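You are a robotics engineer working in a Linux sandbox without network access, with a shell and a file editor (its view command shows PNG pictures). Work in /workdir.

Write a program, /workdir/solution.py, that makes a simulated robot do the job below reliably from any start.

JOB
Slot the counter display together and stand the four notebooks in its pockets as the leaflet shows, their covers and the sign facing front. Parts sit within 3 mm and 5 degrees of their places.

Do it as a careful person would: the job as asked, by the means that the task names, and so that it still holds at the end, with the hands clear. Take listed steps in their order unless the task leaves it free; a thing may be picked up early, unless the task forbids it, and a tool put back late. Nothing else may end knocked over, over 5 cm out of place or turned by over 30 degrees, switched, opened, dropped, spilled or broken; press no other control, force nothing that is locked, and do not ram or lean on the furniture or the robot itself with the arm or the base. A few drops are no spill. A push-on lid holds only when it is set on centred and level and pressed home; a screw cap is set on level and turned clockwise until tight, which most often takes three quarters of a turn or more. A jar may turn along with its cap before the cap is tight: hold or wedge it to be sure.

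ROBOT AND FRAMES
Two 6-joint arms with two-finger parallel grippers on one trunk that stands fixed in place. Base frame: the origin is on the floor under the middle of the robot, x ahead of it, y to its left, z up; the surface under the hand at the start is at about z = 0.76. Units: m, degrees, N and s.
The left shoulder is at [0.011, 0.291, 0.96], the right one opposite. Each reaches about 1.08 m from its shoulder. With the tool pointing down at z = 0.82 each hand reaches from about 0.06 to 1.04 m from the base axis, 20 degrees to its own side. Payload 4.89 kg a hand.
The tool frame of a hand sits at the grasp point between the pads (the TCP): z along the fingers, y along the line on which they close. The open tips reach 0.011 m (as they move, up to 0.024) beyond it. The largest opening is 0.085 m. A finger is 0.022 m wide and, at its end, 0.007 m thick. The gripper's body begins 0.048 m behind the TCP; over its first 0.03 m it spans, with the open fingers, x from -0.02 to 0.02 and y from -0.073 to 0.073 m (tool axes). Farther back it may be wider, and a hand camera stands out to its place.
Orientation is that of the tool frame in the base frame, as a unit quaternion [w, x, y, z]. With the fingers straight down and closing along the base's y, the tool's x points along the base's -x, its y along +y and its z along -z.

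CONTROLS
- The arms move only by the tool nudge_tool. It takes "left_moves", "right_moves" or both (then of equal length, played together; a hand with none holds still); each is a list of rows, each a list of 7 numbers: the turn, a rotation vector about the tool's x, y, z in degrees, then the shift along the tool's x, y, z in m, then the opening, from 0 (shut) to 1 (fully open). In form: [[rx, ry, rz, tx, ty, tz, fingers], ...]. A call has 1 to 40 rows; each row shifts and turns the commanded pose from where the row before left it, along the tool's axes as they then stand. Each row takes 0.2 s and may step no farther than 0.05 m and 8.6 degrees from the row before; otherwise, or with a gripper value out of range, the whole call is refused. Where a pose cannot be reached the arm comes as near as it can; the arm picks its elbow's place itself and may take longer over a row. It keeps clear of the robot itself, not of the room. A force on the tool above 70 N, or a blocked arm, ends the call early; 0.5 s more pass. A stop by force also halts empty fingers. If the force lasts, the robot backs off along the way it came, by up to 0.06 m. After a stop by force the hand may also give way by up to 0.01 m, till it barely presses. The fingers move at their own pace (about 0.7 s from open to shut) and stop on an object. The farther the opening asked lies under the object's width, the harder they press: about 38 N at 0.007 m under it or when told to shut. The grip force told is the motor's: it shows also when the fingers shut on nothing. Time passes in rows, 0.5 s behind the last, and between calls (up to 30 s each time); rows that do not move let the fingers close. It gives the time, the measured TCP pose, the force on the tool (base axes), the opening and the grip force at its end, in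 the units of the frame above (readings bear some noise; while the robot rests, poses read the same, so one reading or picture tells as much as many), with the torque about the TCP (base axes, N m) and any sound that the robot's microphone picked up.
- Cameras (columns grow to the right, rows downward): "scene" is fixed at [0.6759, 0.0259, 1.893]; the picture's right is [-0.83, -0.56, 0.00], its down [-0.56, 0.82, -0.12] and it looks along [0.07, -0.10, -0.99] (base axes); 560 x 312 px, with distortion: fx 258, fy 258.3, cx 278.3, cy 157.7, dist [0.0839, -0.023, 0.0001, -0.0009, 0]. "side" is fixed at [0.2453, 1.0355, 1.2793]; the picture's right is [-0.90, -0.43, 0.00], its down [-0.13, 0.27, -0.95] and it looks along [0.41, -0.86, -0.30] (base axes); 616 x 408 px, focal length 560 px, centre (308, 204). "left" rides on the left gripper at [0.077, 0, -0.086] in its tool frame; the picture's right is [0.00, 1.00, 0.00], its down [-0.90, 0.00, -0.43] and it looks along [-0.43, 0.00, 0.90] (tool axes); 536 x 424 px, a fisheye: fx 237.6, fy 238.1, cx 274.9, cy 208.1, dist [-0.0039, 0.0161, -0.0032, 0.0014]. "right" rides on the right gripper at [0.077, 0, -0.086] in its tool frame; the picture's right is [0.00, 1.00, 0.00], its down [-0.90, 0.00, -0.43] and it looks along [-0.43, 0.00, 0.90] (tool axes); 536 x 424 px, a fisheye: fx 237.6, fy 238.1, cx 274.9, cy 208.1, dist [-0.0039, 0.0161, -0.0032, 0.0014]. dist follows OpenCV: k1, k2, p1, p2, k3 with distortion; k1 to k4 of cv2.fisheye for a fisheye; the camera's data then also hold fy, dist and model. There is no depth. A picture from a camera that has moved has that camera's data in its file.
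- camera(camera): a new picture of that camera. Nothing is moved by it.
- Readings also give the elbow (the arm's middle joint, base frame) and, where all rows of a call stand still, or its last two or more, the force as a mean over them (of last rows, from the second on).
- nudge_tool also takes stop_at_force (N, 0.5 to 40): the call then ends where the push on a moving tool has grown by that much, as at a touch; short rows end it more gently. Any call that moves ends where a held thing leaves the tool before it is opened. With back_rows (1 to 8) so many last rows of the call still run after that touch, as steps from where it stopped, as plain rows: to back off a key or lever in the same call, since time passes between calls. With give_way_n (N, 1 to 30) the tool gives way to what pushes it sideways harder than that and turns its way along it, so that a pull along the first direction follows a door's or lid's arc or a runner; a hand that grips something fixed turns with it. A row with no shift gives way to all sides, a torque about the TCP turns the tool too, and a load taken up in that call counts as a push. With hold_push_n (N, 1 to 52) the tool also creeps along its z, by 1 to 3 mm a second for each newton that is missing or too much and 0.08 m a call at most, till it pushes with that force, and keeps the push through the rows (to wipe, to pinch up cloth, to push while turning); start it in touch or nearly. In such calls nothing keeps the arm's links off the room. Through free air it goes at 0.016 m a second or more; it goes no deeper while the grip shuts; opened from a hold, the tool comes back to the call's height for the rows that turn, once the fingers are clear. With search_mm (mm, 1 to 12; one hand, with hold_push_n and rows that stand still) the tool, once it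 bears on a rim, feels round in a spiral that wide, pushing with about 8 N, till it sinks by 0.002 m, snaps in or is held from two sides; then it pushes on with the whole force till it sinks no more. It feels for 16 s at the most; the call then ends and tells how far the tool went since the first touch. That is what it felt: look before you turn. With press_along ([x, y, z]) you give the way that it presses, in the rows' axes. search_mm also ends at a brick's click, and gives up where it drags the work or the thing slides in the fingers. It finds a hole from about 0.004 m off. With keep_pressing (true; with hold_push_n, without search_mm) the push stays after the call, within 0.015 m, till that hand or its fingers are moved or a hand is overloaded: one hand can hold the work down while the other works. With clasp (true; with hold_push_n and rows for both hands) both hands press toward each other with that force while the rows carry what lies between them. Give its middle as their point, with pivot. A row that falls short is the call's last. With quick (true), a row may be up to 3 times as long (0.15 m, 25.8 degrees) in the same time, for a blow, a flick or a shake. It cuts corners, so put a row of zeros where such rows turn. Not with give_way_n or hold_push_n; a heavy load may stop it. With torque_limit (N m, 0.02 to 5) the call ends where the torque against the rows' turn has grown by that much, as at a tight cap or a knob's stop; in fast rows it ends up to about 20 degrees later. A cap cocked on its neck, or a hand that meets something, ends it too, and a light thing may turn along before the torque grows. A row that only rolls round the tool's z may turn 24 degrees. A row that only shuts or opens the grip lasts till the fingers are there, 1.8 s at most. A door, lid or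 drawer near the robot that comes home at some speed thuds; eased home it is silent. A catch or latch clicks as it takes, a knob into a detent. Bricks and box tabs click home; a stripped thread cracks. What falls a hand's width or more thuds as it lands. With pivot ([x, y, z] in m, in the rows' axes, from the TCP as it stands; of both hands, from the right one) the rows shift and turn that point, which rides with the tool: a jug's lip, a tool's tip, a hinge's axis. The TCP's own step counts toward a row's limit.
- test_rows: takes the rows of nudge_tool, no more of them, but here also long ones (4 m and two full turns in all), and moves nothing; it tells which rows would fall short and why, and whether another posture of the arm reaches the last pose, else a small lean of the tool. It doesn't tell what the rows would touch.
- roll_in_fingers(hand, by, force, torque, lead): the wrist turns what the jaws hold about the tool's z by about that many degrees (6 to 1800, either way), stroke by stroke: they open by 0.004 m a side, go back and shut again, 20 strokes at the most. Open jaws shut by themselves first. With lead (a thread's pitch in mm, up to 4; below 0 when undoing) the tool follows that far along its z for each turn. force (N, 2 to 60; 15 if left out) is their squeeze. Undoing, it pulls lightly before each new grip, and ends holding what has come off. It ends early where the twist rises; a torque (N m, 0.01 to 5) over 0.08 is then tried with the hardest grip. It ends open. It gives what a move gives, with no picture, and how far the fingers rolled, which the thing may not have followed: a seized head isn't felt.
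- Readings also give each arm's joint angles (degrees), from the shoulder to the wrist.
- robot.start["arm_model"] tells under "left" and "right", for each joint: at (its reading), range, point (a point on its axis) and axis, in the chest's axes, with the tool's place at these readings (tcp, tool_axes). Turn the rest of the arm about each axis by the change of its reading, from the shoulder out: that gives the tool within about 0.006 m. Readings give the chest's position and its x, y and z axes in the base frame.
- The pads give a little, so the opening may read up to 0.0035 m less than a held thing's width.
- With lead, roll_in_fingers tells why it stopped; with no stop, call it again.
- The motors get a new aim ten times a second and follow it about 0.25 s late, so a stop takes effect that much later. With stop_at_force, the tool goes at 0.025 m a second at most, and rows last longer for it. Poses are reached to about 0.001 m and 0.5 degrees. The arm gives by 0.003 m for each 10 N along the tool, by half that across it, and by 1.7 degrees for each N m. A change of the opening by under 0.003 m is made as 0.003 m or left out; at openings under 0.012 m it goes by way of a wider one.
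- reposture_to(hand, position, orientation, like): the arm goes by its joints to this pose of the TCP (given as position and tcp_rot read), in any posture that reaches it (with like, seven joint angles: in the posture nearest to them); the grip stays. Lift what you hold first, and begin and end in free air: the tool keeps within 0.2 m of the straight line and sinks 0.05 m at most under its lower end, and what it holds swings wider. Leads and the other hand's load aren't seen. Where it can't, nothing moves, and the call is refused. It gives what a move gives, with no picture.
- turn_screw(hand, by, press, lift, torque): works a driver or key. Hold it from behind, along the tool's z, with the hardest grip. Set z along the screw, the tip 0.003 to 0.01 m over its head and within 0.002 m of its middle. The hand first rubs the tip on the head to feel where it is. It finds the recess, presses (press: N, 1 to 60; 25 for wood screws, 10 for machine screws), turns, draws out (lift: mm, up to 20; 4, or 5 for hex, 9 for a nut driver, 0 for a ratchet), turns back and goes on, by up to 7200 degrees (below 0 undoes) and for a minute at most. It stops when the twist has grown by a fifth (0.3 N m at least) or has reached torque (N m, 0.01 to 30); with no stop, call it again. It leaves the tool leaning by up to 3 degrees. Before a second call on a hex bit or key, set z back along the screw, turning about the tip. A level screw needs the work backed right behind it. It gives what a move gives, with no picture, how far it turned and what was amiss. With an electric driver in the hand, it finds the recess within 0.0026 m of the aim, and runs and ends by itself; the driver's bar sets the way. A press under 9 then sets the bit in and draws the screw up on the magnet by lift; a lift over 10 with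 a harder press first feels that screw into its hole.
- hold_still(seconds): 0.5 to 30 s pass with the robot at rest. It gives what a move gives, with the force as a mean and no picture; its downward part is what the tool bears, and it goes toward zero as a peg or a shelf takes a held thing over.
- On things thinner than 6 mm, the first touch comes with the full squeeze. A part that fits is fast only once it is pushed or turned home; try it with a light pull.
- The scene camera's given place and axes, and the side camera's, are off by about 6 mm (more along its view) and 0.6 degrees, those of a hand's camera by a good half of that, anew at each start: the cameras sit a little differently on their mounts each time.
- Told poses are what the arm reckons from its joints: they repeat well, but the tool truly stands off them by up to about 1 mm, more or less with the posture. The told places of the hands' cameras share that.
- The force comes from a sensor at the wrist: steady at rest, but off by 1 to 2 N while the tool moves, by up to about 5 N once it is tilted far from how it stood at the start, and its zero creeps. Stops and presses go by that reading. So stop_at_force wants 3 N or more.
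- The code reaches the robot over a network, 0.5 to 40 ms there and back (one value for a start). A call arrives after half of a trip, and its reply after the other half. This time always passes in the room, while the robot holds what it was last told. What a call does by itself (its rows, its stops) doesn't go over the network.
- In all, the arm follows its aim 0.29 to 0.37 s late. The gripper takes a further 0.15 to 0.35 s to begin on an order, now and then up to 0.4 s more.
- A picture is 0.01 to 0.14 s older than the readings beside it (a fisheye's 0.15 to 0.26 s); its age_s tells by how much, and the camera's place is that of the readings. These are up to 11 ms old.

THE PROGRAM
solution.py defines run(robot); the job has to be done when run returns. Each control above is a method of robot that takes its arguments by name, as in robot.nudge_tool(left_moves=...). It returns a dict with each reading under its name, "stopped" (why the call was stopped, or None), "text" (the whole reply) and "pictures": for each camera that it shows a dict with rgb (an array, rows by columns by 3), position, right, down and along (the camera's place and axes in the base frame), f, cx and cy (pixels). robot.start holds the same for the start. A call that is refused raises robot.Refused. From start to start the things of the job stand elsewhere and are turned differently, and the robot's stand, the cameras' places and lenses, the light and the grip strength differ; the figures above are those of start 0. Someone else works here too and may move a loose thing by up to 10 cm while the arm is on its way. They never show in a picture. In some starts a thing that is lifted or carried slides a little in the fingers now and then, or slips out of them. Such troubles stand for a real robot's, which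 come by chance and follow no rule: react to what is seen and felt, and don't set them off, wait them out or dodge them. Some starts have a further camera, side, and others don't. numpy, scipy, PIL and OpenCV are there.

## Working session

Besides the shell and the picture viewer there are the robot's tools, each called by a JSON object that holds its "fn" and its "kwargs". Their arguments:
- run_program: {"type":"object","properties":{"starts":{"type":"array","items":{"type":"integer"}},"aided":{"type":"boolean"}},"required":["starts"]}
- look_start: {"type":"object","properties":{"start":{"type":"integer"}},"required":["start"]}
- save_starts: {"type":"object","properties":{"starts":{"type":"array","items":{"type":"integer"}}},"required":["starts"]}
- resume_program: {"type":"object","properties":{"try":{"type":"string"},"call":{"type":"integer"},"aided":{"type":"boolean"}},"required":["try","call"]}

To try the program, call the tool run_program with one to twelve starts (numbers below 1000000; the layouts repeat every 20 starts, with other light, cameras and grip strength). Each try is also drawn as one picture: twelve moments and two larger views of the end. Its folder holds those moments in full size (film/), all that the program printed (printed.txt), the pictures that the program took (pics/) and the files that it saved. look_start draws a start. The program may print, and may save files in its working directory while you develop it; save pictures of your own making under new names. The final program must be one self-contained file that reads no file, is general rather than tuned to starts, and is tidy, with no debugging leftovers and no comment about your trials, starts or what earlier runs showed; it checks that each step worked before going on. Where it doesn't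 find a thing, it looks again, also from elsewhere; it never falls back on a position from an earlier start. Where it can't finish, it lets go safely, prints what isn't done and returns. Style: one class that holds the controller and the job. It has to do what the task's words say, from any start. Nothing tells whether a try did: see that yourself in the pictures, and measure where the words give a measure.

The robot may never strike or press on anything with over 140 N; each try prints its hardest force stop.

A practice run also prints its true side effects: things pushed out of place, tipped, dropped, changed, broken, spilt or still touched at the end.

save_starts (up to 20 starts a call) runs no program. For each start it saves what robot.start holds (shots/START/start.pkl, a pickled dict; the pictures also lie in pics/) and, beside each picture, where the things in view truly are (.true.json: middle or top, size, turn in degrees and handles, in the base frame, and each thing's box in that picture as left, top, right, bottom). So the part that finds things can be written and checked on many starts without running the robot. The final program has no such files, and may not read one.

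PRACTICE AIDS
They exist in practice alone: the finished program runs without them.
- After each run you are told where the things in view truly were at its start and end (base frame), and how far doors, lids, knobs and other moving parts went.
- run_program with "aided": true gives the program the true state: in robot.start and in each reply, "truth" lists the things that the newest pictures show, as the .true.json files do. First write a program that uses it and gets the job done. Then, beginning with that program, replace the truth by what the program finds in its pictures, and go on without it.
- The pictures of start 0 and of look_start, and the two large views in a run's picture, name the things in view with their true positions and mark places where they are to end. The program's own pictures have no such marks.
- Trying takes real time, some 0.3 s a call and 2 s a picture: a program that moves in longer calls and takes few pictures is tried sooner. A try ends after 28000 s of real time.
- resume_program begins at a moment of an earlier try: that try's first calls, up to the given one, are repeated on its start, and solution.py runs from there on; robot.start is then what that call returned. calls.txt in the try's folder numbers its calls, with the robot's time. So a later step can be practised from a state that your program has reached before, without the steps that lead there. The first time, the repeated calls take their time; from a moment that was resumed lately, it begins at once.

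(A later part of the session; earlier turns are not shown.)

```bash
cd /workdir; ls -la . src; cat /tmp/bash_jobs.1000/d82b361f2f08/rc 2>/dev/null; cat /tmp/bash_jobs.1000/d82b361f2f08/stdout | head -100; ps aux | grep t_plan | head
```

```text
.:
total 100
drwxr-xr-x  8 agent agent 4096 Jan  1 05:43 .
drwxr-xr-x 22 root  root  4096 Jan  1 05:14 ..
-rw-r--r--  1 agent agent 2006 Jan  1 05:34 cal0.py
-rw-r--r--  1 agent agent 1462 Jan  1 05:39 devlib.py
-rw-r--r--  1 agent agent 5152 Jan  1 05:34 fit0.py
-rw-r--r--  1 agent agent 1220 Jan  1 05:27 kin0.py
-rw-r--r--  1 agent agent 2619 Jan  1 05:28 lib0.py
-rw-r--r--  1 agent agent  457 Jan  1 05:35 mount9.pkl
drwxr-xr-x  2 agent agent 4096 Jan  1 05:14 pics
-rw-r--r--  1 agent agent 1218 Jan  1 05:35 rect0.py
drwxr-xr-x  5 agent agent 4096 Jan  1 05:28 runs
drwxr-xr-x 22 agent agent 4096 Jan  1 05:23 shots
-rw-r--r--  1 agent agent  604 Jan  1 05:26 show.py
-rw-r--r--  1 agent agent 5061 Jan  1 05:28 solution.py
drwxr-xr-x  2 agent agent 4096 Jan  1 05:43 src
drwxr-xr-x  3 agent agent 4096 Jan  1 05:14 start0
-rw-r--r--  1 agent agent 1320 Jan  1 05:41 t_cal.py
-rw-r--r--  1 agent agent 2185 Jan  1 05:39 t_col.py
-rw-r--r--  1 agent agent 1680 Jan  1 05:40 t_col2.py
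-rw-r--r--  1 agent agent  925 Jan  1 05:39 t_ik.py
-rw-r--r--  1 agent agent  997 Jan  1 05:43 t_plan.py
drwxr-xr-x  2 agent agent 4096 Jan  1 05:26 v
-rw-r--r--  1 agent agent 1430 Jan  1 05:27 vis0.py

src:
total 72
drwxr-xr-x 2 agent agent  4096 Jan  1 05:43 .
drwxr-xr-x 8 agent agent  4096 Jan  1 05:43 ..
-rw-r--r-- 1 agent agent 10072 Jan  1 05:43 a_geo.py
-rw-r--r-- 1 agent agent  9040 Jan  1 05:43 b_robot.py
-rw-r--r-- 1 agent agent 13327 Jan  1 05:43 c_vis.py
-rw-r--r-- 1 agent agent 22442 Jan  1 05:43 d_ctl.py
0
0 [ 0.85 -0.08]  R12,-7/15 e38| R12,-7/0 e33| R6,-15/0 e49| L-30,0/15 e37| L10,3/30 e33| L-110,3/45 e33| R0,0/0 e37| R0,-7/-15 e34| R0,0/-15 e36| R0,0/-30 e36| L-100,-60/45 e32| 29s
1 [ 0.75 -0.03]  R12,-7/0 e38| R12,-7/0 e56| R6,-15/0 e65| L-20,0/0 e55| L-20,3/0 e53| NONE(tall panel)| R0,0/0 e59| R0,0/0 e44| R0,0/0 e52| R0,0/0 e35| L-10,-36/15 e34| 31s
2 [ 0.8  -0.08]  R6,-11/0 e35| R12,-7/0 e50| R6,-15/0 e62| L-20,0/0 e38| L-50,3/0 e34| NONE(tall panel)| R0,0/0 e52| R0,0/0 e37| R0,0/0 e44| R0,0/-15 e41| L-10,-4/45f e32| 32s
3 [0.75 0.02]  R12,-7/15 e47| R12,-7/0 e49| R6,-15/0 e65| L-20,0/0 e45| L-20,3/0 e54| NONE(tall panel)| R0,0/0 e52| R0,-7/0 e34| R0,0/0 e44| R6,0/0 e22| L0,-7/15 e35| 36s
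4 [0.8  0.07]  L12,-7/0 e45| R12,-7/15 e44| R6,-15/0 e45| L20,0/0 e51| L-20,3/0 e54| NONE(tall panel)| R0,-4/-15 e43| R0,-4/-30 e39| R0,0/-15 e33| R0,0/-45 e33| L0,-4/30f e36| 37s
5 [ 0.8  -0.03]  R12,-7/15 e44| R12,-7/0 e42| R6,-15/0 e58| L-20,0/0 e47| L-20,3/0 e39| NONE(tall panel)| R0,0/0 e46| R0,-11/0 e18| R0,0/0 e37| NONE(orange notebook)| L0,-4/45f e33| 30s
6 [0.75 0.02]  R12,-7/15 e47| R12,-7/0 e49| R6,-15/0 e61| L-20,0/0 e60| L-20,3/0 e60| NONE(tall panel)| R0,0/0 e52| R0,-7/0 e34| R0,0/0 e44| R0,0/-15 e40| L0,-7/15 e35| 39s
7 [0.7  0.12]  R12,-7/15 e34| R12,-7/0 e43| R6,-15/0 e63| L-20,0/0 e37| L-20,3/0 e46| NONE(tall panel)| R0,0/0 e48| R0,-4/-15f e43| R0,0/0 e40| R0,0/-15f e33| L0,0/0 e50| 39s
8 [0.85 0.12]  L0,-19/30 e52| R0,-19/30 e39| R6,-15/15 e42| L-20,0/0 e54| L-20,3/0 e45| NONE(tall panel)| R0,-7/-30 e32| R6,-4/-45 e26| R0,0/-45 e33| R30,0/-45 e20| L0,-4/45f e30| 36s
9 [ 0.75 -0.03]  R12,-7/0 e38| R12,-7/0 e56| R6,-15/0 e65| L-20,0/0 e60| L-20,3/0 e53| NONE(tall panel)| R0,0/0 e59| R0,0/0 e44| R0,0/0 e52| R0,0/0 e34| L-10,-36/15 e34| 33s
10 [0.8  0.02]  R0,-19/15 e36| R6,-11/0 e35| R6,-15/0 e52| L-20,0/0 e55| L-20,3/0 e47| NONE(tall panel)| R0,0/0 e38| R0,-7/-15 e34| R0,0/-15 e41| R0,0/-30 e39| L-10,-19/30f e34| 38s
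11 [ 0.75 -0.03]  R12,-7/0 e38| R12,-7/0 e56| R6,-15/0 e68| L-20,0/0 e42| L-20,3/0 e50| NONE(tall panel)| R0,0/0 e59| R0,0/0 e44| R0,0/0 e51| R0,0/0 e35| L-10,-36/15 e34| 36s
12 [0.75 0.07]  R12,-7/15 e34| R12,-7/0 e39| R12,-7/0 e57| L-20,0/0 e43| L-20,3/0 e53| NONE(tall panel)| R0,0/0 e44| R0,-4/-15 e39| R0,0/0 e35| R0,0/-30 e46| L0,-32/0 e35| 37s
13 [0.7  0.12]  R12,-7/15 e34| R12,-7/0 e43| R6,-15/0 e61| L-20,0/0 e38| L-20,3/0 e47| NONE(tall panel)| R0,0/0 e48| R0,-4/-15f e43| R0,0/0 e40| R0,0/-15f e33| L0,0/0 e51| 36s
14 [0.75 0.02]  R0,-19/30 e51| R12,-7/0 e49| R6,-15/0 e65| L-20,0/0f e65| L-20,3/0f e60| NONE(tall panel)| R0,0/0 e51| R0,-7/0 e34| R0,0/0 e44| R0,0/-15 e40| L0,-7/15f e35| 37s
15 [0.75 0.02]  R0,-15/45 e46| R12,-7/0 e49| R6,-15/0 e65| L-20,0/0 e54| L-20,3/0 e60| NONE(tall panel)| R0,0/0 e51| R0,-7/0 e34| R0,0/0 e44| R0,0/-15 e40| L0,-7/15 e35| 42s
16 [0.85 0.07]  R0,-19/45 e37| R0,-19/30 e50| R6,-15/15 e50| L-20,0/0 e48| L-20,3/0 e39| NONE(tall panel)| R0,-4/-30 e39| R0,-4/-45 e35| R0,0/-45 e33| R-36,0/-45 e11| L0,-4/45f e27| 36s
17 [0.7  0.12]  R12,-7/15 e34| R12,-7/0 e43| R12,-7/0 e61| L-20,0/0f e40| L-20,3/0f e49| NONE(tall panel)| R0,0/0 e48| R0,-4/-15f e43| R0,0/0 e40| R0,0/-15f e33| L0,0/0f e51| 37s
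18 [0.8  0.02]  R0,-19/15 e36| R6,-11/0 e35| R6,-15/0 e52| L-20,0/0 e51| L-20,3/0 e47| NONE(tall panel)| R0,0/0 e38| R0,-7/-15 e34| R0,0/-15 e41| R0,0/-30 e39| L-10,-19/30f e34| 38s
19 [ 0.8  -0.03]  R12,-7/15 e43| R12,-7/0 e42| R6,-15/0 e58| L-20,0/0 e47| L-20,3/0 e38| NONE(tall panel)| R0,0/0 e46| R0,-4/-15 e43| R0,0/0 e37| R0,0/-30 e41| L0,-4/45f e33| 36s
agent     1888  0.0  0.0   4320  2648 ?        S    07:47   0:00 grep t_plan
```

```bash
cd /workdir; cat src/a_geo.py src/b_robot.py
```

```text
"""Slot the counter display together and stand the four notebooks in its pockets.

The kit is modelled as extruded outlines. The hand cameras are calibrated on the display's
base; racks and parts are found by their colours and measured by their edges. One hand
sets each part while the other watches, and every step is checked in new pictures.
"""
from types import SimpleNamespace as Record

import cv2
import numpy as np
from scipy.spatial.distance import cdist
from scipy.spatial.transform import Rotation

MM = 0.001
DEG = np.pi / 180
HANDS = ("left", "right")
OTHER = {"left": "right", "right": "left"}
SIDE = {"left": 1, "right": -1}
TABLE = 0.76
FULL_GAP = 0.0853
UP = np.array([0.0, 0.0, 1.0])


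# ---------------------------------------------------------------- poses

def frame(place=(0, 0, 0), axes=None):
    pose = np.eye(4)
    pose[:3, 3] = place
    if axes is not None:
        pose[:3, :3] = axes
    return pose


def shift(x=0.0, y=0.0, z=0.0):
    return frame((x, y, z))


def turn(axis, degrees):
    return frame(axes=Rotation.from_euler(axis, degrees, degrees=True).as_matrix())


def inverse(pose):
    return frame(-pose[:3, :3].T @ pose[:3, 3], pose[:3, :3].T)


def carry(pose, points):
    """Points moved by a pose, or by each pose of a stack."""
    if pose.ndim == 3:
        return points @ pose[:, :3, :3].transpose(0, 2, 1) + pose[:, None, :3, 3]
    return np.asarray(points) @ pose[:3, :3].T + pose[:3, 3]


def to_pose(step):
    """Pose (or stack of poses) from shifts followed by rotation vectors."""
    step = np.asarray(step, float)
    pose = np.zeros(step.shape[:-1] + (4, 4))
    pose[..., :3, :3] = Rotation.from_rotvec(step[..., 3:]).as_matrix()
    pose[..., :3, 3] = step[..., :3]
    pose[..., 3, 3] = 1
    return pose


def to_step(pose):
    return np.r_[pose[:3, 3], Rotation.from_matrix(pose[:3, :3]).as_rotvec()]


def apart(first, second):
    """Distance (m) and angle (degrees) between two poses."""
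    step = to_step(inverse(first) @ second)
    return np.linalg.norm(step[:3]), np.linalg.norm(step[3:]) / DEG


def between(first, second, share):
    return first @ to_pose(to_step(inverse(first) @ second) * share)


def unit(vectors):
    return vectors / (np.linalg.norm(vectors, axis=-1, keepdims=True) + 1e-12)


def spread(shifts, turns):
    """Six standard deviations from mm and degrees."""
    return np.r_[np.broadcast_to(shifts, 3) * MM, np.broadcast_to(turns, 3) * DEG]


def lattice(*axes):
    return np.stack(np.meshgrid(*axes, indexing="ij"), -1).reshape(-1, len(axes))


def around(limit, step):
    count = int(round(limit / step))
    return np.arange(-count, count + 1) * step


def middles(low, high, step):
    count = max(1, int(round((high - low) / step)))
    return low + (np.arange(count) + 0.5) * (high - low) / count


DOWN = frame(axes=np.diag([-1.0, 1.0, -1.0]))


# ---------------------------------------------------------------- shapes

CELL = 0.25 * MM
RIM = 12


def solid(outline, y0, y1):
    """An outline in x and z (counter-clockwise) extruded along y, with its distance field."""
    low, high = outline.min(0), outline.max(0)
    field = None
    if len(outline) > 4:
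        size = np.ceil((high - low) / CELL).astype(int) + 2 * RIM + 1
        mask = np.zeros(size[::-1], np.uint8)
        cv2.fillPoly(mask, [np.round((outline - low) / CELL).astype(np.int32) + RIM], 1)
        outside = cv2.distanceTransform(1 - mask, cv2.DIST_L2, 5)
        field = (outside - np.maximum(cv2.distanceTransform(mask, cv2.DIST_L2, 5) - 1, 0)) * CELL
    return Record(low=np.array([low[0], y0, low[1]]), high=np.array([high[0], y1, high[1]]),
                  field=field)


def outline_distance(block, x, z):
    rows, columns = block.field.shape
    column = np.clip((x - block.low[0]) / CELL + RIM + 0.5, 0, columns - 1).astype(int)
    row = np.clip((z - block.low[2]) / CELL + RIM + 0.5, 0, rows - 1).astype(int)
    return block.field[row, column]


def solid_distance(block, points):
    beyond = np.maximum(block.low - points, points - block.high)
    flat = np.maximum(beyond[..., 0], beyond[..., 2])
    if block.field is not None:
        flat = np.maximum(flat, outline_distance(block, points[..., 0], points[..., 2]))
    corner = np.hypot(np.maximum(beyond[..., 0], 0), np.maximum(beyond[..., 2], 0))
    flat = np.where(flat > 0, np.maximum(flat, corner), flat)
    across = beyond[..., 1]
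    return (np.hypot(np.maximum(flat, 0), np.maximum(across, 0))
            + np.minimum(np.maximum(flat, across), 0))


def edge_samples(start, end, normal, other_normal, step=3 * MM):
    """Rows of point, direction and the two faces' normals along one edge."""
    start, end = np.asarray(start, float), np.asarray(end, float)
    length = np.linalg.norm(end - start)
    way = (end - start) / length
    return [[start + way * along, way, normal, other_normal]
            for along in middles(0.5 * MM, length - 0.5 * MM, step)]


def prism(outline_mm, y0_mm, y1_mm, colour, rim_colour=None):
    """A shape: solids, samples along the edges, and coloured samples on the faces."""
    outline, y0, y1 = np.array(outline_mm, float) * MM, y0_mm * MM, y1_mm * MM
    block = solid(outline, y0, y1)
    corners = np.insert(outline, 1, 0, axis=1)
    ways = unit(np.roll(corners, -1, 0) - corners)
    outward = np.stack([ways[:, 2], ways[:, 1], -ways[:, 0]], 1)
    across = np.array([0.0, 1.0, 0.0])
    step = 5 * MM
    edges, skin, colours = [], [], []
    for i, (a, b) in enumerate(zip(corners, np.roll(corners, -1, 0))):
        edges += edge_samples(a + y0 * across, b + y0 * across, outward[i], -across)
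        edges += edge_samples(a + y1 * across, b + y1 * across, outward[i], across)
        if outward[i] @ ways[i - 1] > 0.3:
            edges += edge_samples(a + y0 * across, a + y1 * across, outward[i], outward[i - 1])
        for along, y in lattice(middles(0, np.linalg.norm(b - a), step), middles(y0, y1, step)):
            skin.append([a + along * ways[i] + y * across, outward[i]])
            colours.append(rim_colour or colour)
    for x, z in lattice(middles(block.low[0], block.high[0], step),
                        middles(block.low[2], block.high[2], step)):
        if block.field is None or outline_distance(block, x, z) < -MM:
            skin += [[(x, y0, z), -across], [(x, y1, z), across]]
            colours += [colour, colour]
    return Record(solids=[block], edges=np.array(edges), skin=np.array(skin),
                  colours=np.array(colours))


def box(x, y, z, colour, rim_colour=None):
    return prism([(x[0], z[0]), (x[1], z[0]), (x[1], z[1]), (x[0], z[1])], *y, colour, rim_colour)


def joined(*shapes):
    return Record(solids=[block for shape in shapes for block in shape.solids],
                  edges=np.concatenate([shape.edges for shape in shapes]),
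                  skin=np.concatenate([shape.skin for shape in shapes]),
                  colours=np.concatenate([shape.colours for shape in shapes]))


# ---------------------------------------------------------------- the kit (mm)

BASE_TOP = 20
RISER_TOP = 50
TAB = 16
HALF_SLOT = 2.3
CHEEK_PLACES = (103, 0, -103)
CHEEK_SLOTS = {"low panel": (-32, 20), "medium panel": (-16, 28), "tall panel": (0, 36),
               "sign": (30, 40)}
PANEL_HEIGHTS = {"low panel": 55, "medium panel": 80, "tall panel": 105, "sign": 225}
POCKETS = {"green": (-24, -51.5, BASE_TOP), "red": (-24, 51.5, BASE_TOP),
           "purple": (-8, -51.5, RISER_TOP), "orange": (-8, 51.5, RISER_TOP)}
RACK_FLOOR = 8


def base_shape():
    shape = joined(box((-60, 60), (-125, 125), (0, BASE_TOP), "blue"),
                   box((-11.8, -4.2), (14.5, 88.5), (BASE_TOP, RISER_TOP), "wood"),
                   box((-11.8, -4.2), (-88.5, -14.5), (BASE_TOP, RISER_TOP), "wood"))
    slots = []
    for y in CHEEK_PLACES:
        corners = MM * np.array([(-25.3, y - HALF_SLOT, BASE_TOP), (25.3, y - HALF_SLOT, BASE_TOP),
                                 (25.3, y + HALF_SLOT, BASE_TOP), (-25.3, y + HALF_SLOT, BASE_TOP)])
        for a, b in zip(corners, np.roll(corners, -1, 0)):
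            slots += edge_samples(a, b, UP, UP)
    shape.edges = np.concatenate([shape.edges, slots])
    return shape


def cheek_shape():
    def top(x):
        return min(96, 50 + 0.762 * (x + 46))

    outline = [(-46, TAB), (-25, TAB), (-25, 4), (-22.5, 0), (22.5, 0), (25, 4), (25, TAB),
               (46, TAB), (46, 92), (44, 96)]
    for x, depth in reversed(CHEEK_SLOTS.values()):
        back, front = x + HALF_SLOT, x - HALF_SLOT
        outline += [(back + 2, top(back)), (back, top(back) - 4), (back, TAB + depth),
                    (front, TAB + depth), (front, top(front) - 4), (front - 2, top(front))]
    return prism(outline + [(-44, 50), (-46, 46)], -2, 2, "wood")


def panel_shape(name):
    height, depth = PANEL_HEIGHTS[name], CHEEK_SLOTS[name][1]
    outline = [(-118, 4), (-116, 0)]
    for x in sorted(CHEEK_PLACES):
        left, right = x - HALF_SLOT, x + HALF_SLOT
        outline += [(left - 2, 0), (left, 4), (left, depth), (right, depth), (right, 4),
                    (right + 2, 0)]
    outline += [(116, 0), (118, 4), (118, height - 6), (112, height), (-112, height),
                (-118, height - 6)]
    return prism(outline, -2, 2, "blue" if name == "sign" else "white")


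def notebook_shape(colour):
    """A notebook; its spiral hides the edges on the left."""
    shape = box((-47, 47), (-3.5, 3.5), (0, 146), colour, "white")
    shape.edges = shape.edges[shape.edges[:, 0, 0] > -38 * MM]
    shape.colours[shape.skin[:, 0, 0] < -38 * MM] = "any"
    return shape


def rack_shape(half_width, half_length, height, seats, half_gap):
    """A wooden floor with blocks between the seats."""
    walls = [seats[0] - 15] + [y + s * half_gap for y in seats for s in (-1, 1)] + [seats[-1] + 15]
    floor = box((-half_width, half_width), (-half_length, half_length), (0, RACK_FLOOR), "wood")
    return joined(floor, *[box((-half_width, half_width), ends, (RACK_FLOOR, height), "wood")
                           for ends in zip(walls[::2], walls[1::2])])


# ---------------------------------------------------------------- the robot's body

def finger_tip(gap):
    """How far the finger tips reach beyond the TCP at this opening."""
    return -0.033 + np.sqrt(0.0575 ** 2 - (gap / 2 - 0.0057) ** 2)


def gripper_balls(gap):
    """The hand with its camera as balls (x, y, z, radius) in the tool frame."""
    tip, pad = finger_tip(gap), gap / 2
    knuckle = np.array([pad + 0.0075, tip - 0.0445])
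    hinge = knuckle + (0.018, -0.0065)
    swing = 0.8 * (1 - gap / FULL_GAP) - 0.12
    crank = np.array([0.0306 + 0.0317 * np.cos(swing), -0.0835 + 0.0317 * np.sin(swing)])
    links = [((pad + 0.0037, tip - 0.0037), (pad + 0.0037, tip - 0.034), 0.011, 0.0042),
             ((pad + 0.007, tip - 0.011), knuckle + (0.005, 0), 0.0085, 0.005),
             (knuckle, hinge, 0.0135, 0.0075),
             ((0.0132, -0.0775), knuckle, 0.0195, 0.0068),
             (hinge, crank, 0.0135, 0.0075),
             ((0.0306, -0.0835), crank, 0.0135, 0.0095)]
    balls = []
    for start, end, half_width, radius in links:
        count = int(np.linalg.norm(np.subtract(end, start)) / (1.3 * radius)) + 2
        inner = half_width - 0.8 * radius
        for y, z in np.linspace(start, end, count):
            for x in np.linspace(-inner, inner, int(2 * inner / (1.4 * radius)) + 2):
                balls += [(x, y, z, radius), (x, -y, z, radius)]
    balls += [(0.029 * np.cos(a), 0.029 * np.sin(a), -0.071, 0.012) for a in np.arange(16) * np.pi / 8]
    balls.append((0, 0, -0.085, 0.027))
    balls += [(0, 0, z, 0.042) for z in (-0.108, -0.125, -0.15)]
    balls += [(-0.03, 0, -0.125, 0.032), (0.055, 0, -0.115, 0.015), (0.086, 0, -0.104, 0.027)]
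    return np.array(balls)


def arm_geometry(model, chest):
    """Joint axes and link sizes of an arm with three parallel joints between two others."""
    used = [i for i, axis in enumerate(model["axis"]) if np.linalg.norm(axis) > 0.5]
    points = carry(chest, np.array(model["point"])[used])
    axes = unit(np.array(model["axis"])[used] @ chest[:3, :3].T)
    u, _, v = np.linalg.svd(np.array(model["tool_axes"]).T)
    tool = chest @ frame(model["tcp"], u @ v)
    normal = axes[1]
    wrist = points[5] + tool[:3, 2] * ((points[4] - points[5]) @ tool[:3, 2])
    in_plane = np.eye(3) - np.outer(normal, normal)
    upper, lower = in_plane @ (points[2] - points[1]), in_plane @ (points[3] - points[2])
    return Record(used=used, points=points, axes=axes, tool=tool, upper=upper, lower=lower,
                  at=np.array(model["at"])[used] * DEG, limits=np.array(model["range"])[used] * DEG,
                  wrist=wrist, hand=(tool[:3, 3] - wrist) @ tool[:3, 2],
                  offset=(wrist - points[0]) @ normal, knuckle=(wrist - points[3]) @ axes[4])


def forward(arm, joints):
    """Tool poses and the links' balls for a stack of joint angles."""
    pose = np.tile(np.eye(4), (len(joints), 1, 1))
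    stages = []
    for i in range(6):
        step = to_pose(np.outer(joints[:, i] - arm.at[i], np.r_[0, 0, 0, arm.axes[i]]))
        step[:, :3, 3] = arm.points[i] - step[:, :3, :3] @ arm.points[i]
        pose = pose @ step
        stages.append(pose)
    point, normal, down = arm.points, arm.axes[1], arm.tool[:3, 2]
    outward = normal * np.sign(arm.offset)
    elbow = point[1] + arm.upper
    links = [(1, point[1], elbow, 7, 0.065), (2, elbow, point[2], 2, 0.07),
             (2, point[2], point[3], 8, 0.05),
             (2, point[3] - 0.03 * outward, point[4], 4, 0.052),
             (3, point[4] - 0.025 * np.sign(arm.knuckle) * arm.axes[4], arm.wrist, 4, 0.052),
             (4, arm.wrist - 0.025 * down, arm.wrist + 0.06 * down, 3, 0.052)]
    balls = [np.concatenate([carry(stages[stage], np.linspace(a, b, count)),
                             np.full((len(joints), count, 1), radius)], 2)
             for stage, a, b, count, radius in links]
    return pose @ arm.tool, np.concatenate(balls, 1)


def angle_about(axis, first, second):
    along = np.sum(first * axis, -1) * np.sum(second * axis, -1)
    return np.arctan2(np.sum(np.cross(first, second) * axis, -1),
                      np.sum(first * second, -1) - along)


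def spun(axis, angles, vectors):
    return Rotation.from_rotvec(axis * angles[:, None]).apply(vectors)


def solve_joints(arm, poses):
    """Joint angles (in the posture of the start) for a stack of tool poses, and their ease.

    The ease is the least distance, in degrees, from a joint's limit or a singular posture;
    it is negative where the pose is out of reach."""
    axes, down = arm.axes, poses[:, :3, 2]
    wrist = poses[:, :3, 3] - arm.hand * down

    def heading(place):
        offset = place - arm.points[0]
        radius = np.linalg.norm(np.cross(offset, axes[0]), axis=-1)
        side = np.sign(np.cross(axes[0], arm.lower) @ axes[1])
        return (angle_about(axes[0], arm.wrist - arm.points[0], offset)
                - side * np.arcsin(np.clip(arm.offset / radius, -1, 1)))

    pan = heading(wrist) - heading(arm.wrist)
    wrist = spun(axes[0], -pan, wrist - arm.points[0]) + arm.points[0]
    down, across = spun(axes[0], -pan, down), spun(axes[0], -pan, poses[:, :3, 0])
    normal, down0 = axes[1], arm.tool[:3, 2]
    swivel = unit(np.cross(normal, down)) * np.sign(np.cross(normal, down0) @ axes[4])
    reach = wrist - arm.knuckle * swivel - arm.points[1]
    reach -= np.outer(reach @ normal, normal)
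    a, b = np.linalg.norm(arm.upper), np.linalg.norm(arm.lower)
    cosine = (np.sum(reach ** 2, 1) - a * a - b * b) / (2 * a * b)
    bend0 = angle_about(axes[2], arm.upper, arm.lower)
    bend = np.sign(bend0) * np.arccos(np.clip(cosine, -1, 1)) - bend0
    lift = angle_about(normal, arm.upper + spun(axes[2], bend, arm.lower), reach)
    pitch = angle_about(normal, axes[4], swivel)
    nod = (pitch - lift - bend * (axes[2] @ normal)) * (axes[3] @ normal)
    down, across = spun(normal, -pitch, down), spun(normal, -pitch, across)
    wag = angle_about(axes[4], down0, down)
    roll = angle_about(axes[5], arm.tool[:3, 0], spun(axes[4], -wag, across))
    centre = arm.limits.mean(1)
    joints = arm.at + np.stack([pan, lift, bend, nod, wag, roll], 1)
    joints = (joints - centre + np.pi) % (2 * np.pi) - np.pi + centre
    ease = np.minimum(joints - arm.limits[:, 0], arm.limits[:, 1] - joints).min(1) / DEG
    ease = np.minimum(ease, np.arccos(np.abs(np.cos(joints[:, 4]))) / DEG - 12)
    return joints, np.where(cosine < 1, ease, -1)


def placed(poses, balls):
    """Balls carried by a pose or by a stack of poses."""
    centres = carry(poses, balls[:, :3])
    return np.concatenate([centres, np.broadcast_to(balls[:, 3:], centres.shape[:-1] + (1,))], -1)


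def body_clearance(balls, body, far=0.06):
    """The least distance from the balls to a body, up to far."""
    balls = balls.reshape(-1, 4)
    local = carry(inverse(body.pose), balls[:, :3])
    low, high = body.shape.skin[:, 0].min(0), body.shape.skin[:, 0].max(0)
    near = np.maximum(low - local, local - high).max(1) - balls[:, 3] < far
    if not near.any():
        return far
    return min(far, *((solid_distance(block, local[near]) - balls[near, 3]).min()
                      for block in body.shape.solids))


def ball_clearance(first, second, far=0.06):
    """The least distance between two sets of balls, up to far."""
    first, second = first.reshape(-1, 4), second.reshape(-1, 4)
    for _ in range(2):
        low, high = (second[:, :3] - second[:, 3:]).min(0), (second[:, :3] + second[:, 3:]).max(0)
        near = np.maximum(low - first[:, :3], first[:, :3] - high).max(1) - first[:, 3] < far
        first, second = second, first[near]
        if not len(second):
            return far
    return min(far, (cdist(first[:, :3], second[:, :3]) - first[:, 3:] - second[:, 3]).min())


def face_grasps(shape):
    """Tool poses, in a plate's frame, that pinch its faces, and the share of each pad in touch."""
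    block = shape.solids[0]
    size = block.high - block.low
    step = 6 * MM if size[0] < 0.1 else 10 * MM
    spots = lattice(around(block.high[0] + step, step), block.high[2] + 8 * MM
                    - np.arange(0, size[2] + 16 * MM, 4 * MM))
    pad = np.insert(lattice(middles(-0.011, 0.011, 4 * MM), middles(-0.0135, 0.024, 4 * MM)), 1, 0, 1)
    palm = np.array([(x, 0, -0.056) for x in around(0.04, 0.01)]
                    + [(x, 0, -0.068) for x in around(0.036, 0.012) + 0.084])
    poses, shares = [], []
    for lean, flip in lattice(np.arange(-180, 180, 15), (0, 180)):
        tools = np.tile(turn("y", lean) @ DOWN @ turn("z", flip), (len(spots), 1, 1))
        tools[:, [0, 2], 3] = spots
        share = np.mean(solid_distance(block, carry(tools, pad)) < 0, 1)
        free = solid_distance(block, carry(tools, palm)).min(1) > 5 * MM
        entry = solid_distance(block, carry(tools, np.array([[0, 0, -0.012]])))[:, 0] > -8 * MM
        keep = free & entry & (share > 0.33)
        poses.append(tools[keep])
        shares.append(share[keep])
    return np.concatenate(poses), np.concatenate(shares)
```

```bash
cd /workdir; cat src/c_vis.py
```

```text
# ---------------------------------------------------------------- pictures

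def project(lens, points):
    """Pixels of points given in the axes of a fisheye camera."""
    radius = np.hypot(points[..., 0], points[..., 1]) + 1e-12
    angle = np.arctan2(radius, points[..., 2])
    square, k = angle * angle, lens["dist"]
    scale = angle * (1 + square * (k[0] + square * (k[1] + square * (k[2] + square * k[3])))) / radius
    return np.stack([lens["f"] * points[..., 0] * scale + lens["cx"],
                     lens["fy"] * points[..., 1] * scale + lens["cy"]], -1)


def in_picture(lens, pixels):
    rows, columns = lens["rgb"].shape[:2]
    x, y = pixels[..., 0], pixels[..., 1]
    return ((x > 4) & (x < columns - 5) & (y > 4) & (y < rows - 5)
            & (np.hypot(x - lens["cx"], y - lens["cy"]) < 1.07 * lens["f"]))


def hidden(eye, points, bodies, balls):
    """Which points the bodies or the balls hide from the eye."""
    covered = np.zeros(len(points), bool)
    for body in bodies:
        local = inverse(body.pose)
        start = carry(local, eye)
        rays = carry(local, points) - start
        rays[np.abs(rays) < 1e-9] = 1e-9
        for block in body.shape.solids:
            near, far = (block.low + CELL - start) / rays, (block.high - CELL - start) / rays
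            enter = np.maximum(np.minimum(near, far).max(1), 0)
            leave = np.minimum(np.maximum(near, far).min(1), 1)
            hit = np.nonzero(enter < leave)[0]
            if block.field is not None and len(hit):
                along = enter[hit, None] + (leave - enter)[hit, None] * np.linspace(0, 1, 24)
                depth = outline_distance(block, start[0] + along * rays[hit, :1],
                                         start[2] + along * rays[hit, 2:])
                hit = hit[(depth < -1.5 * CELL).any(1)]
            covered[hit] = True
    centres, radii = balls[:, :3] - eye, balls[:, 3]
    square = np.sum(centres ** 2, 1) - radii ** 2
    centres, square = centres[square > 0], square[square > 0]
    free = np.nonzero(~covered)[0]
    lengths = np.linalg.norm(points[free] - eye, axis=1)
    along = unit(points[free] - eye) @ centres.T
    covered[free] = ((along > np.sqrt(square)) & (along < lengths[:, None])).any(1)
    return covered


# Hue (degrees) and saturation ranges after white balance.
TINTS = {"wood": (33, 15, 0.26, 0.68), "orange": (30, 14, 0.68, 1.1), "blue": (229, 20, 0.24, 1.1),
         "green": (126, 30, 0.24, 1.1), "purple": (317, 18, 0.32, 1.1), "red": (355, 14, 0.45, 1.1),
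         "white": (0, 200, -0.1, 0.23), "table": (0, 200, -0.1, 0.1)}
BINS = 8
GAMMA = 1.3


def tint_maps(rgb):
    """How well each pixel matches each of the kit's colours."""
    smooth = cv2.GaussianBlur(rgb.astype(np.float32), (0, 0), 0.6)
    _, saturation, value = cv2.split(cv2.cvtColor(smooth, cv2.COLOR_RGB2HSV))
    pale = (saturation < 0.25) & (value < 248)
    pale &= value >= 0.7 * np.percentile(value[pale], 95)
    white = np.median(smooth[pale], 0)
    hue, saturation, value = cv2.split(cv2.cvtColor(smooth / white, cv2.COLOR_RGB2HSV))
    maps = {}
    for name, (centre, width, least, most) in TINTS.items():
        off = np.abs((hue - centre + 180) % 360 - 180)
        floor = 0.35 if least < 0 else 0.12
        terms = ((width - off) / 6, (saturation - least) / 0.08, (most - saturation) / 0.08,
                 (value - floor) / 0.1)
        maps[name] = np.prod([np.clip(0.5 + term, 0, 1) for term in terms], 0)
    maps["any"] = np.full_like(value, 0.5)
    return maps


def ridge_maps(rgb):
    """Edge strength from 0 to 1 for each direction: sharp, and widened for coarse searches."""
    smooth = cv2.GaussianBlur(rgb.astype(np.float32), (0, 0), 0.7)
    gx, gy = (cv2.Sobel(smooth, cv2.CV_32F, *order) / 8 for order in ((1, 0), (0, 1)))
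    total = np.sqrt(np.sum(gx * gx + gy * gy, 2)) + 1e-6
    sharp = []
    for angle in np.arange(BINS) * np.pi / BINS:
        across = np.linalg.norm(gx * np.float32(np.cos(angle)) + gy * np.float32(np.sin(angle)), axis=2)
        sharp.append(total ** 2 / (total ** 2 + 60) * (across / total) ** 6)
    wide = [cv2.GaussianBlur(cv2.dilate(layer, np.ones((3, 3))), (0, 0), 1.5) for layer in sharp]
    return np.stack(sharp), np.stack(wide)


def make_view(picture, hand, mount, balls):
    u, _, v = np.linalg.svd(np.array([picture[key] for key in ("right", "down", "along")]).T)
    told = frame(picture["position"], u @ v)
    tints = tint_maps(picture["rgb"])
    return Record(lens=picture, hand=hand, told=told, mount=mount, slack=np.eye(4), balls=balls,
                  image=picture["rgb"].astype(np.float32), names=list(tints),
                  tints=np.stack(list(tints.values())), ridges=ridge_maps(picture["rgb"]))


def eye_of(view):
    return view.told @ view.mount.pose @ view.slack


def family(body, bodies):
    return [body] + [other for other in bodies if other.on is body]


def relocate(body, pose, bodies):
    """Put a body, with all that stands on it, at a pose."""
    change = pose @ inverse(body.pose)
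    for member in family(body, bodies):
        member.pose = change @ member.pose


def seen_edges(view, body, bodies, limit=None):
    """Visible edge samples of a body: points, pixels, normals in the picture, and weights."""
    edges = body.shape.edges
    edges = edges[::1 + len(edges) // limit] if limit else edges
    eye = eye_of(view)
    points = carry(body.pose, edges[:, 0])
    way, first, second = (edges[:, i] @ body.pose[:3, :3].T for i in (1, 2, 3))
    toward = unit(eye[:3, 3] - points)
    facing = np.stack([np.sum(first * toward, 1), np.sum(second * toward, 1)])
    outline = facing.min(0) < 0
    pixels = project(view.lens, carry(inverse(eye), points))
    along = project(view.lens, carry(inverse(eye), points + MM * way)) - pixels
    length = np.linalg.norm(along, axis=1)
    keep = ((facing.max(0) > 0) & (outline | (facing.min(0) > 0.35)) & (length > 0.2)
            & (points[:, 2] > TABLE + 5 * MM) & in_picture(view.lens, pixels))
    keep[keep] = ~hidden(eye[:3, 3], points[keep], bodies, view.balls)
    normals = unit(along)[:, ::-1] * (1, -1)
    weights = np.where(outline, 1.0, 0.5) * np.minimum(length, 1.5)
    return points[keep], pixels[keep], normals[keep], weights[keep]


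def seen_skin(view, body, bodies, limit):
    """Visible samples of a body's faces, with their colours and how squarely they show."""
    eye = eye_of(view)
    points = carry(body.pose, body.shape.skin[:, 0])
    facing = np.sum(body.shape.skin[:, 1] @ body.pose[:3, :3].T * unit(eye[:3, 3] - points), 1)
    keep = np.nonzero((facing > 0.05) & (points[:, 2] > TABLE + 3 * MM))[0]
    stride = max(1.0, len(keep) / limit)
    keep = np.random.default_rng(0).permutation(keep)[:limit]
    keep = keep[~hidden(eye[:3, 3], points[keep], bodies, view.balls)]
    keep = keep[in_picture(view.lens, project(view.lens, carry(inverse(eye), points[keep])))]
    return points[keep], body.shape.colours[keep], facing[keep] * stride


def look_up(view, maps, layers, points, changes):
    """Values of the maps at points, for each change of their pose."""
    pixels = project(view.lens, carry(inverse(eye_of(view)) @ changes, points))
    column = np.clip(pixels[..., 0] + 0.5, 0, maps.shape[2] - 1).astype(int)
    row = np.clip(pixels[..., 1] + 0.5, 0, maps.shape[1] - 1).astype(int)
    return maps[layers, row, column]


def agreement(views, members, bodies, changes, coarse=False):
    """How well colours and edges match, from 0 to 1, if the members are moved by each change."""
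    sums = np.zeros((2, len(changes)))
    totals = np.full((2, 1), 1e-6)
    limit = (500 if coarse else 1600) // len(members)
    for view in views:
        for body in members:
            points, colours, weights = seen_skin(view, body, bodies, limit // 2)
            layers = np.array([view.names.index(colour) for colour in colours], int)
            sums[0] += look_up(view, view.tints, layers, points, changes) @ weights
            totals[0] += weights.sum()
            points, _, normals, weights = seen_edges(view, body, bodies, limit)
            weights = weights * (1 + len(body.shape.edges) // limit)
            layers = np.round(np.arctan2(normals[:, 1], normals[:, 0]) / np.pi * BINS).astype(int)
            sums[1] += look_up(view, view.ridges[coarse], layers % BINS, points, changes) @ weights
            totals[1] += weights.sum()
    return sums / (totals + 10)


def search(views, body, bodies, steps, pivot=np.eye(4), coarse=False):
    """Move a body by the best of the steps (about a pivot in its frame); give the score."""
    centre = body.pose @ pivot
    changes = centre @ to_pose(steps) @ inverse(centre)
    scores = agreement(views, family(body, bodies), bodies, changes, coarse).mean(0)
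    relocate(body, changes[scores.argmax()] @ body.pose, bodies)
    return scores.max()


def match_edges(view, body, bodies, reach):
    """Edge samples of a body with the places where the picture shows them."""
    points, pixels, normals, weights = seen_edges(view, body, bodies)
    if not len(points):
        return points, pixels, normals, weights, 0.0
    offsets = around(reach + 1, 0.25)
    lines = pixels[:, None] + offsets[:, None] * normals[:, None]
    profile = 0
    for aside in (-1, 0, 1):
        where = (lines + aside * normals[:, None, ::-1] * (1, -1)).astype(np.float32)
        profile = profile + cv2.remap(view.image, where[..., 0], where[..., 1], cv2.INTER_CUBIC) / 3
    profile = 255 * (np.maximum(profile, 0) / 255) ** GAMMA
    slope = np.linalg.norm(profile[:, 4:] - profile[:, :-4], axis=2)
    offsets = offsets[2:-2]
    peaks = (slope[:, 1:-1] >= slope[:, :-2]) & (slope[:, 1:-1] > slope[:, 2:])
    merit = peaks * np.sqrt(slope[:, 1:-1]) * np.exp(-(offsets[1:-1] / reach) ** 2)
    best, rows = merit.argmax(1) + 1, np.arange(len(points))
    before, peak, after = (slope[rows, best + k] for k in (-1, 0, 1))
    found = offsets[best] + 0.125 * (before - after) / np.minimum(before - 2 * peak + after, -1e-6)
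    strength = (merit.max(1) > 0) * peak ** 2 / (peak ** 2 + 100)
    return points, pixels + found[:, None] * normals, normals, weights * strength, weights.sum()


def refine(views, measured, bodies, free, reaches=(3, 2, 1.5, 1.5)):
    """Fit poses to the edges of the measured bodies.

    free lists (thing, spread, expected pose): a thing is a body (its pose is relative to what
    it stands on), a view (its camera's slack) or a camera mount. Each measured body is given
    its support, the share of its visible edges that the pictures bear out."""
    column = {id(thing): 6 * i for i, (thing, _, _) in enumerate(free)}
    size = 6 * len(free)

    def rigid(gradient, points, pose):
        local, gradient = carry(inverse(pose), points), gradient @ pose[:3, :3]
        return np.hstack([gradient, np.cross(local, gradient)])

    def present(thing):
        if hasattr(thing, "slack"):
            return thing.slack
        return thing.pose if thing.on is None else inverse(thing.on.pose) @ thing.pose

    for reach in reaches:
        matches = []
        for view in views:
            for body in measured:
                points, *rest = match_edges(view, body, bodies, reach)
                matches.append((view, body, carry(inverse(body.pose), points), *rest))
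        for _ in range(3):
            normal, pull = np.zeros((size, size)), np.zeros(size)
            tally = {id(body): np.zeros(2) for body in measured}
            for view, body, local, found, normals, weights, total in matches:
                eye, points = eye_of(view), carry(body.pose, local)
                probes = carry(inverse(eye), points + 1e-5 * np.eye(4, 3, -1)[:, None])
                misses = np.sum((project(view.lens, probes) - found) * normals, 2)
                miss, gradient = misses[0], (misses[1:] - misses[0]).T / 1e-5
                jacobian = np.zeros((len(points), size))
                for thing, sign in ((body, 1), (body.on, 1), (view, -1), (view.mount, -1)):
                    if id(thing) in column:
                        at = column[id(thing)]
                        jacobian[:, at:at + 6] = sign * rigid(gradient, points,
                                                              thing.pose if sign > 0 else eye)
                trust = weights / (1 + (miss / (0.3 * reach)) ** 2)
                normal += jacobian.T @ (jacobian * trust[:, None])
                pull -= jacobian.T @ (miss * trust)
                tally[id(body)] += weights @ (np.abs(miss) < 0.8), total
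            for thing, sigma, expected in free:
                at = slice(column[id(thing)], column[id(thing)] + 6)
                normal[at, at] += np.diag(1 / sigma ** 2)
                pull[at] -= to_step(inverse(expected) @ present(thing)) / sigma ** 2
            for (thing, _, _), step in zip(free, np.linalg.solve(normal, pull).reshape(-1, 6)):
                if hasattr(thing, "slack"):
                    thing.slack = thing.slack @ to_pose(step)
                else:
                    relocate(thing, thing.pose @ to_pose(step), bodies)
    for body in measured:
        body.support = tally[id(body)][0] / (tally[id(body)][1] + 10)
    doubts = np.sqrt(np.diag(np.linalg.inv(normal))).reshape(-1, 6)
    for (thing, _, _), doubt in zip(free, doubts):
        thing.doubt = doubt
```

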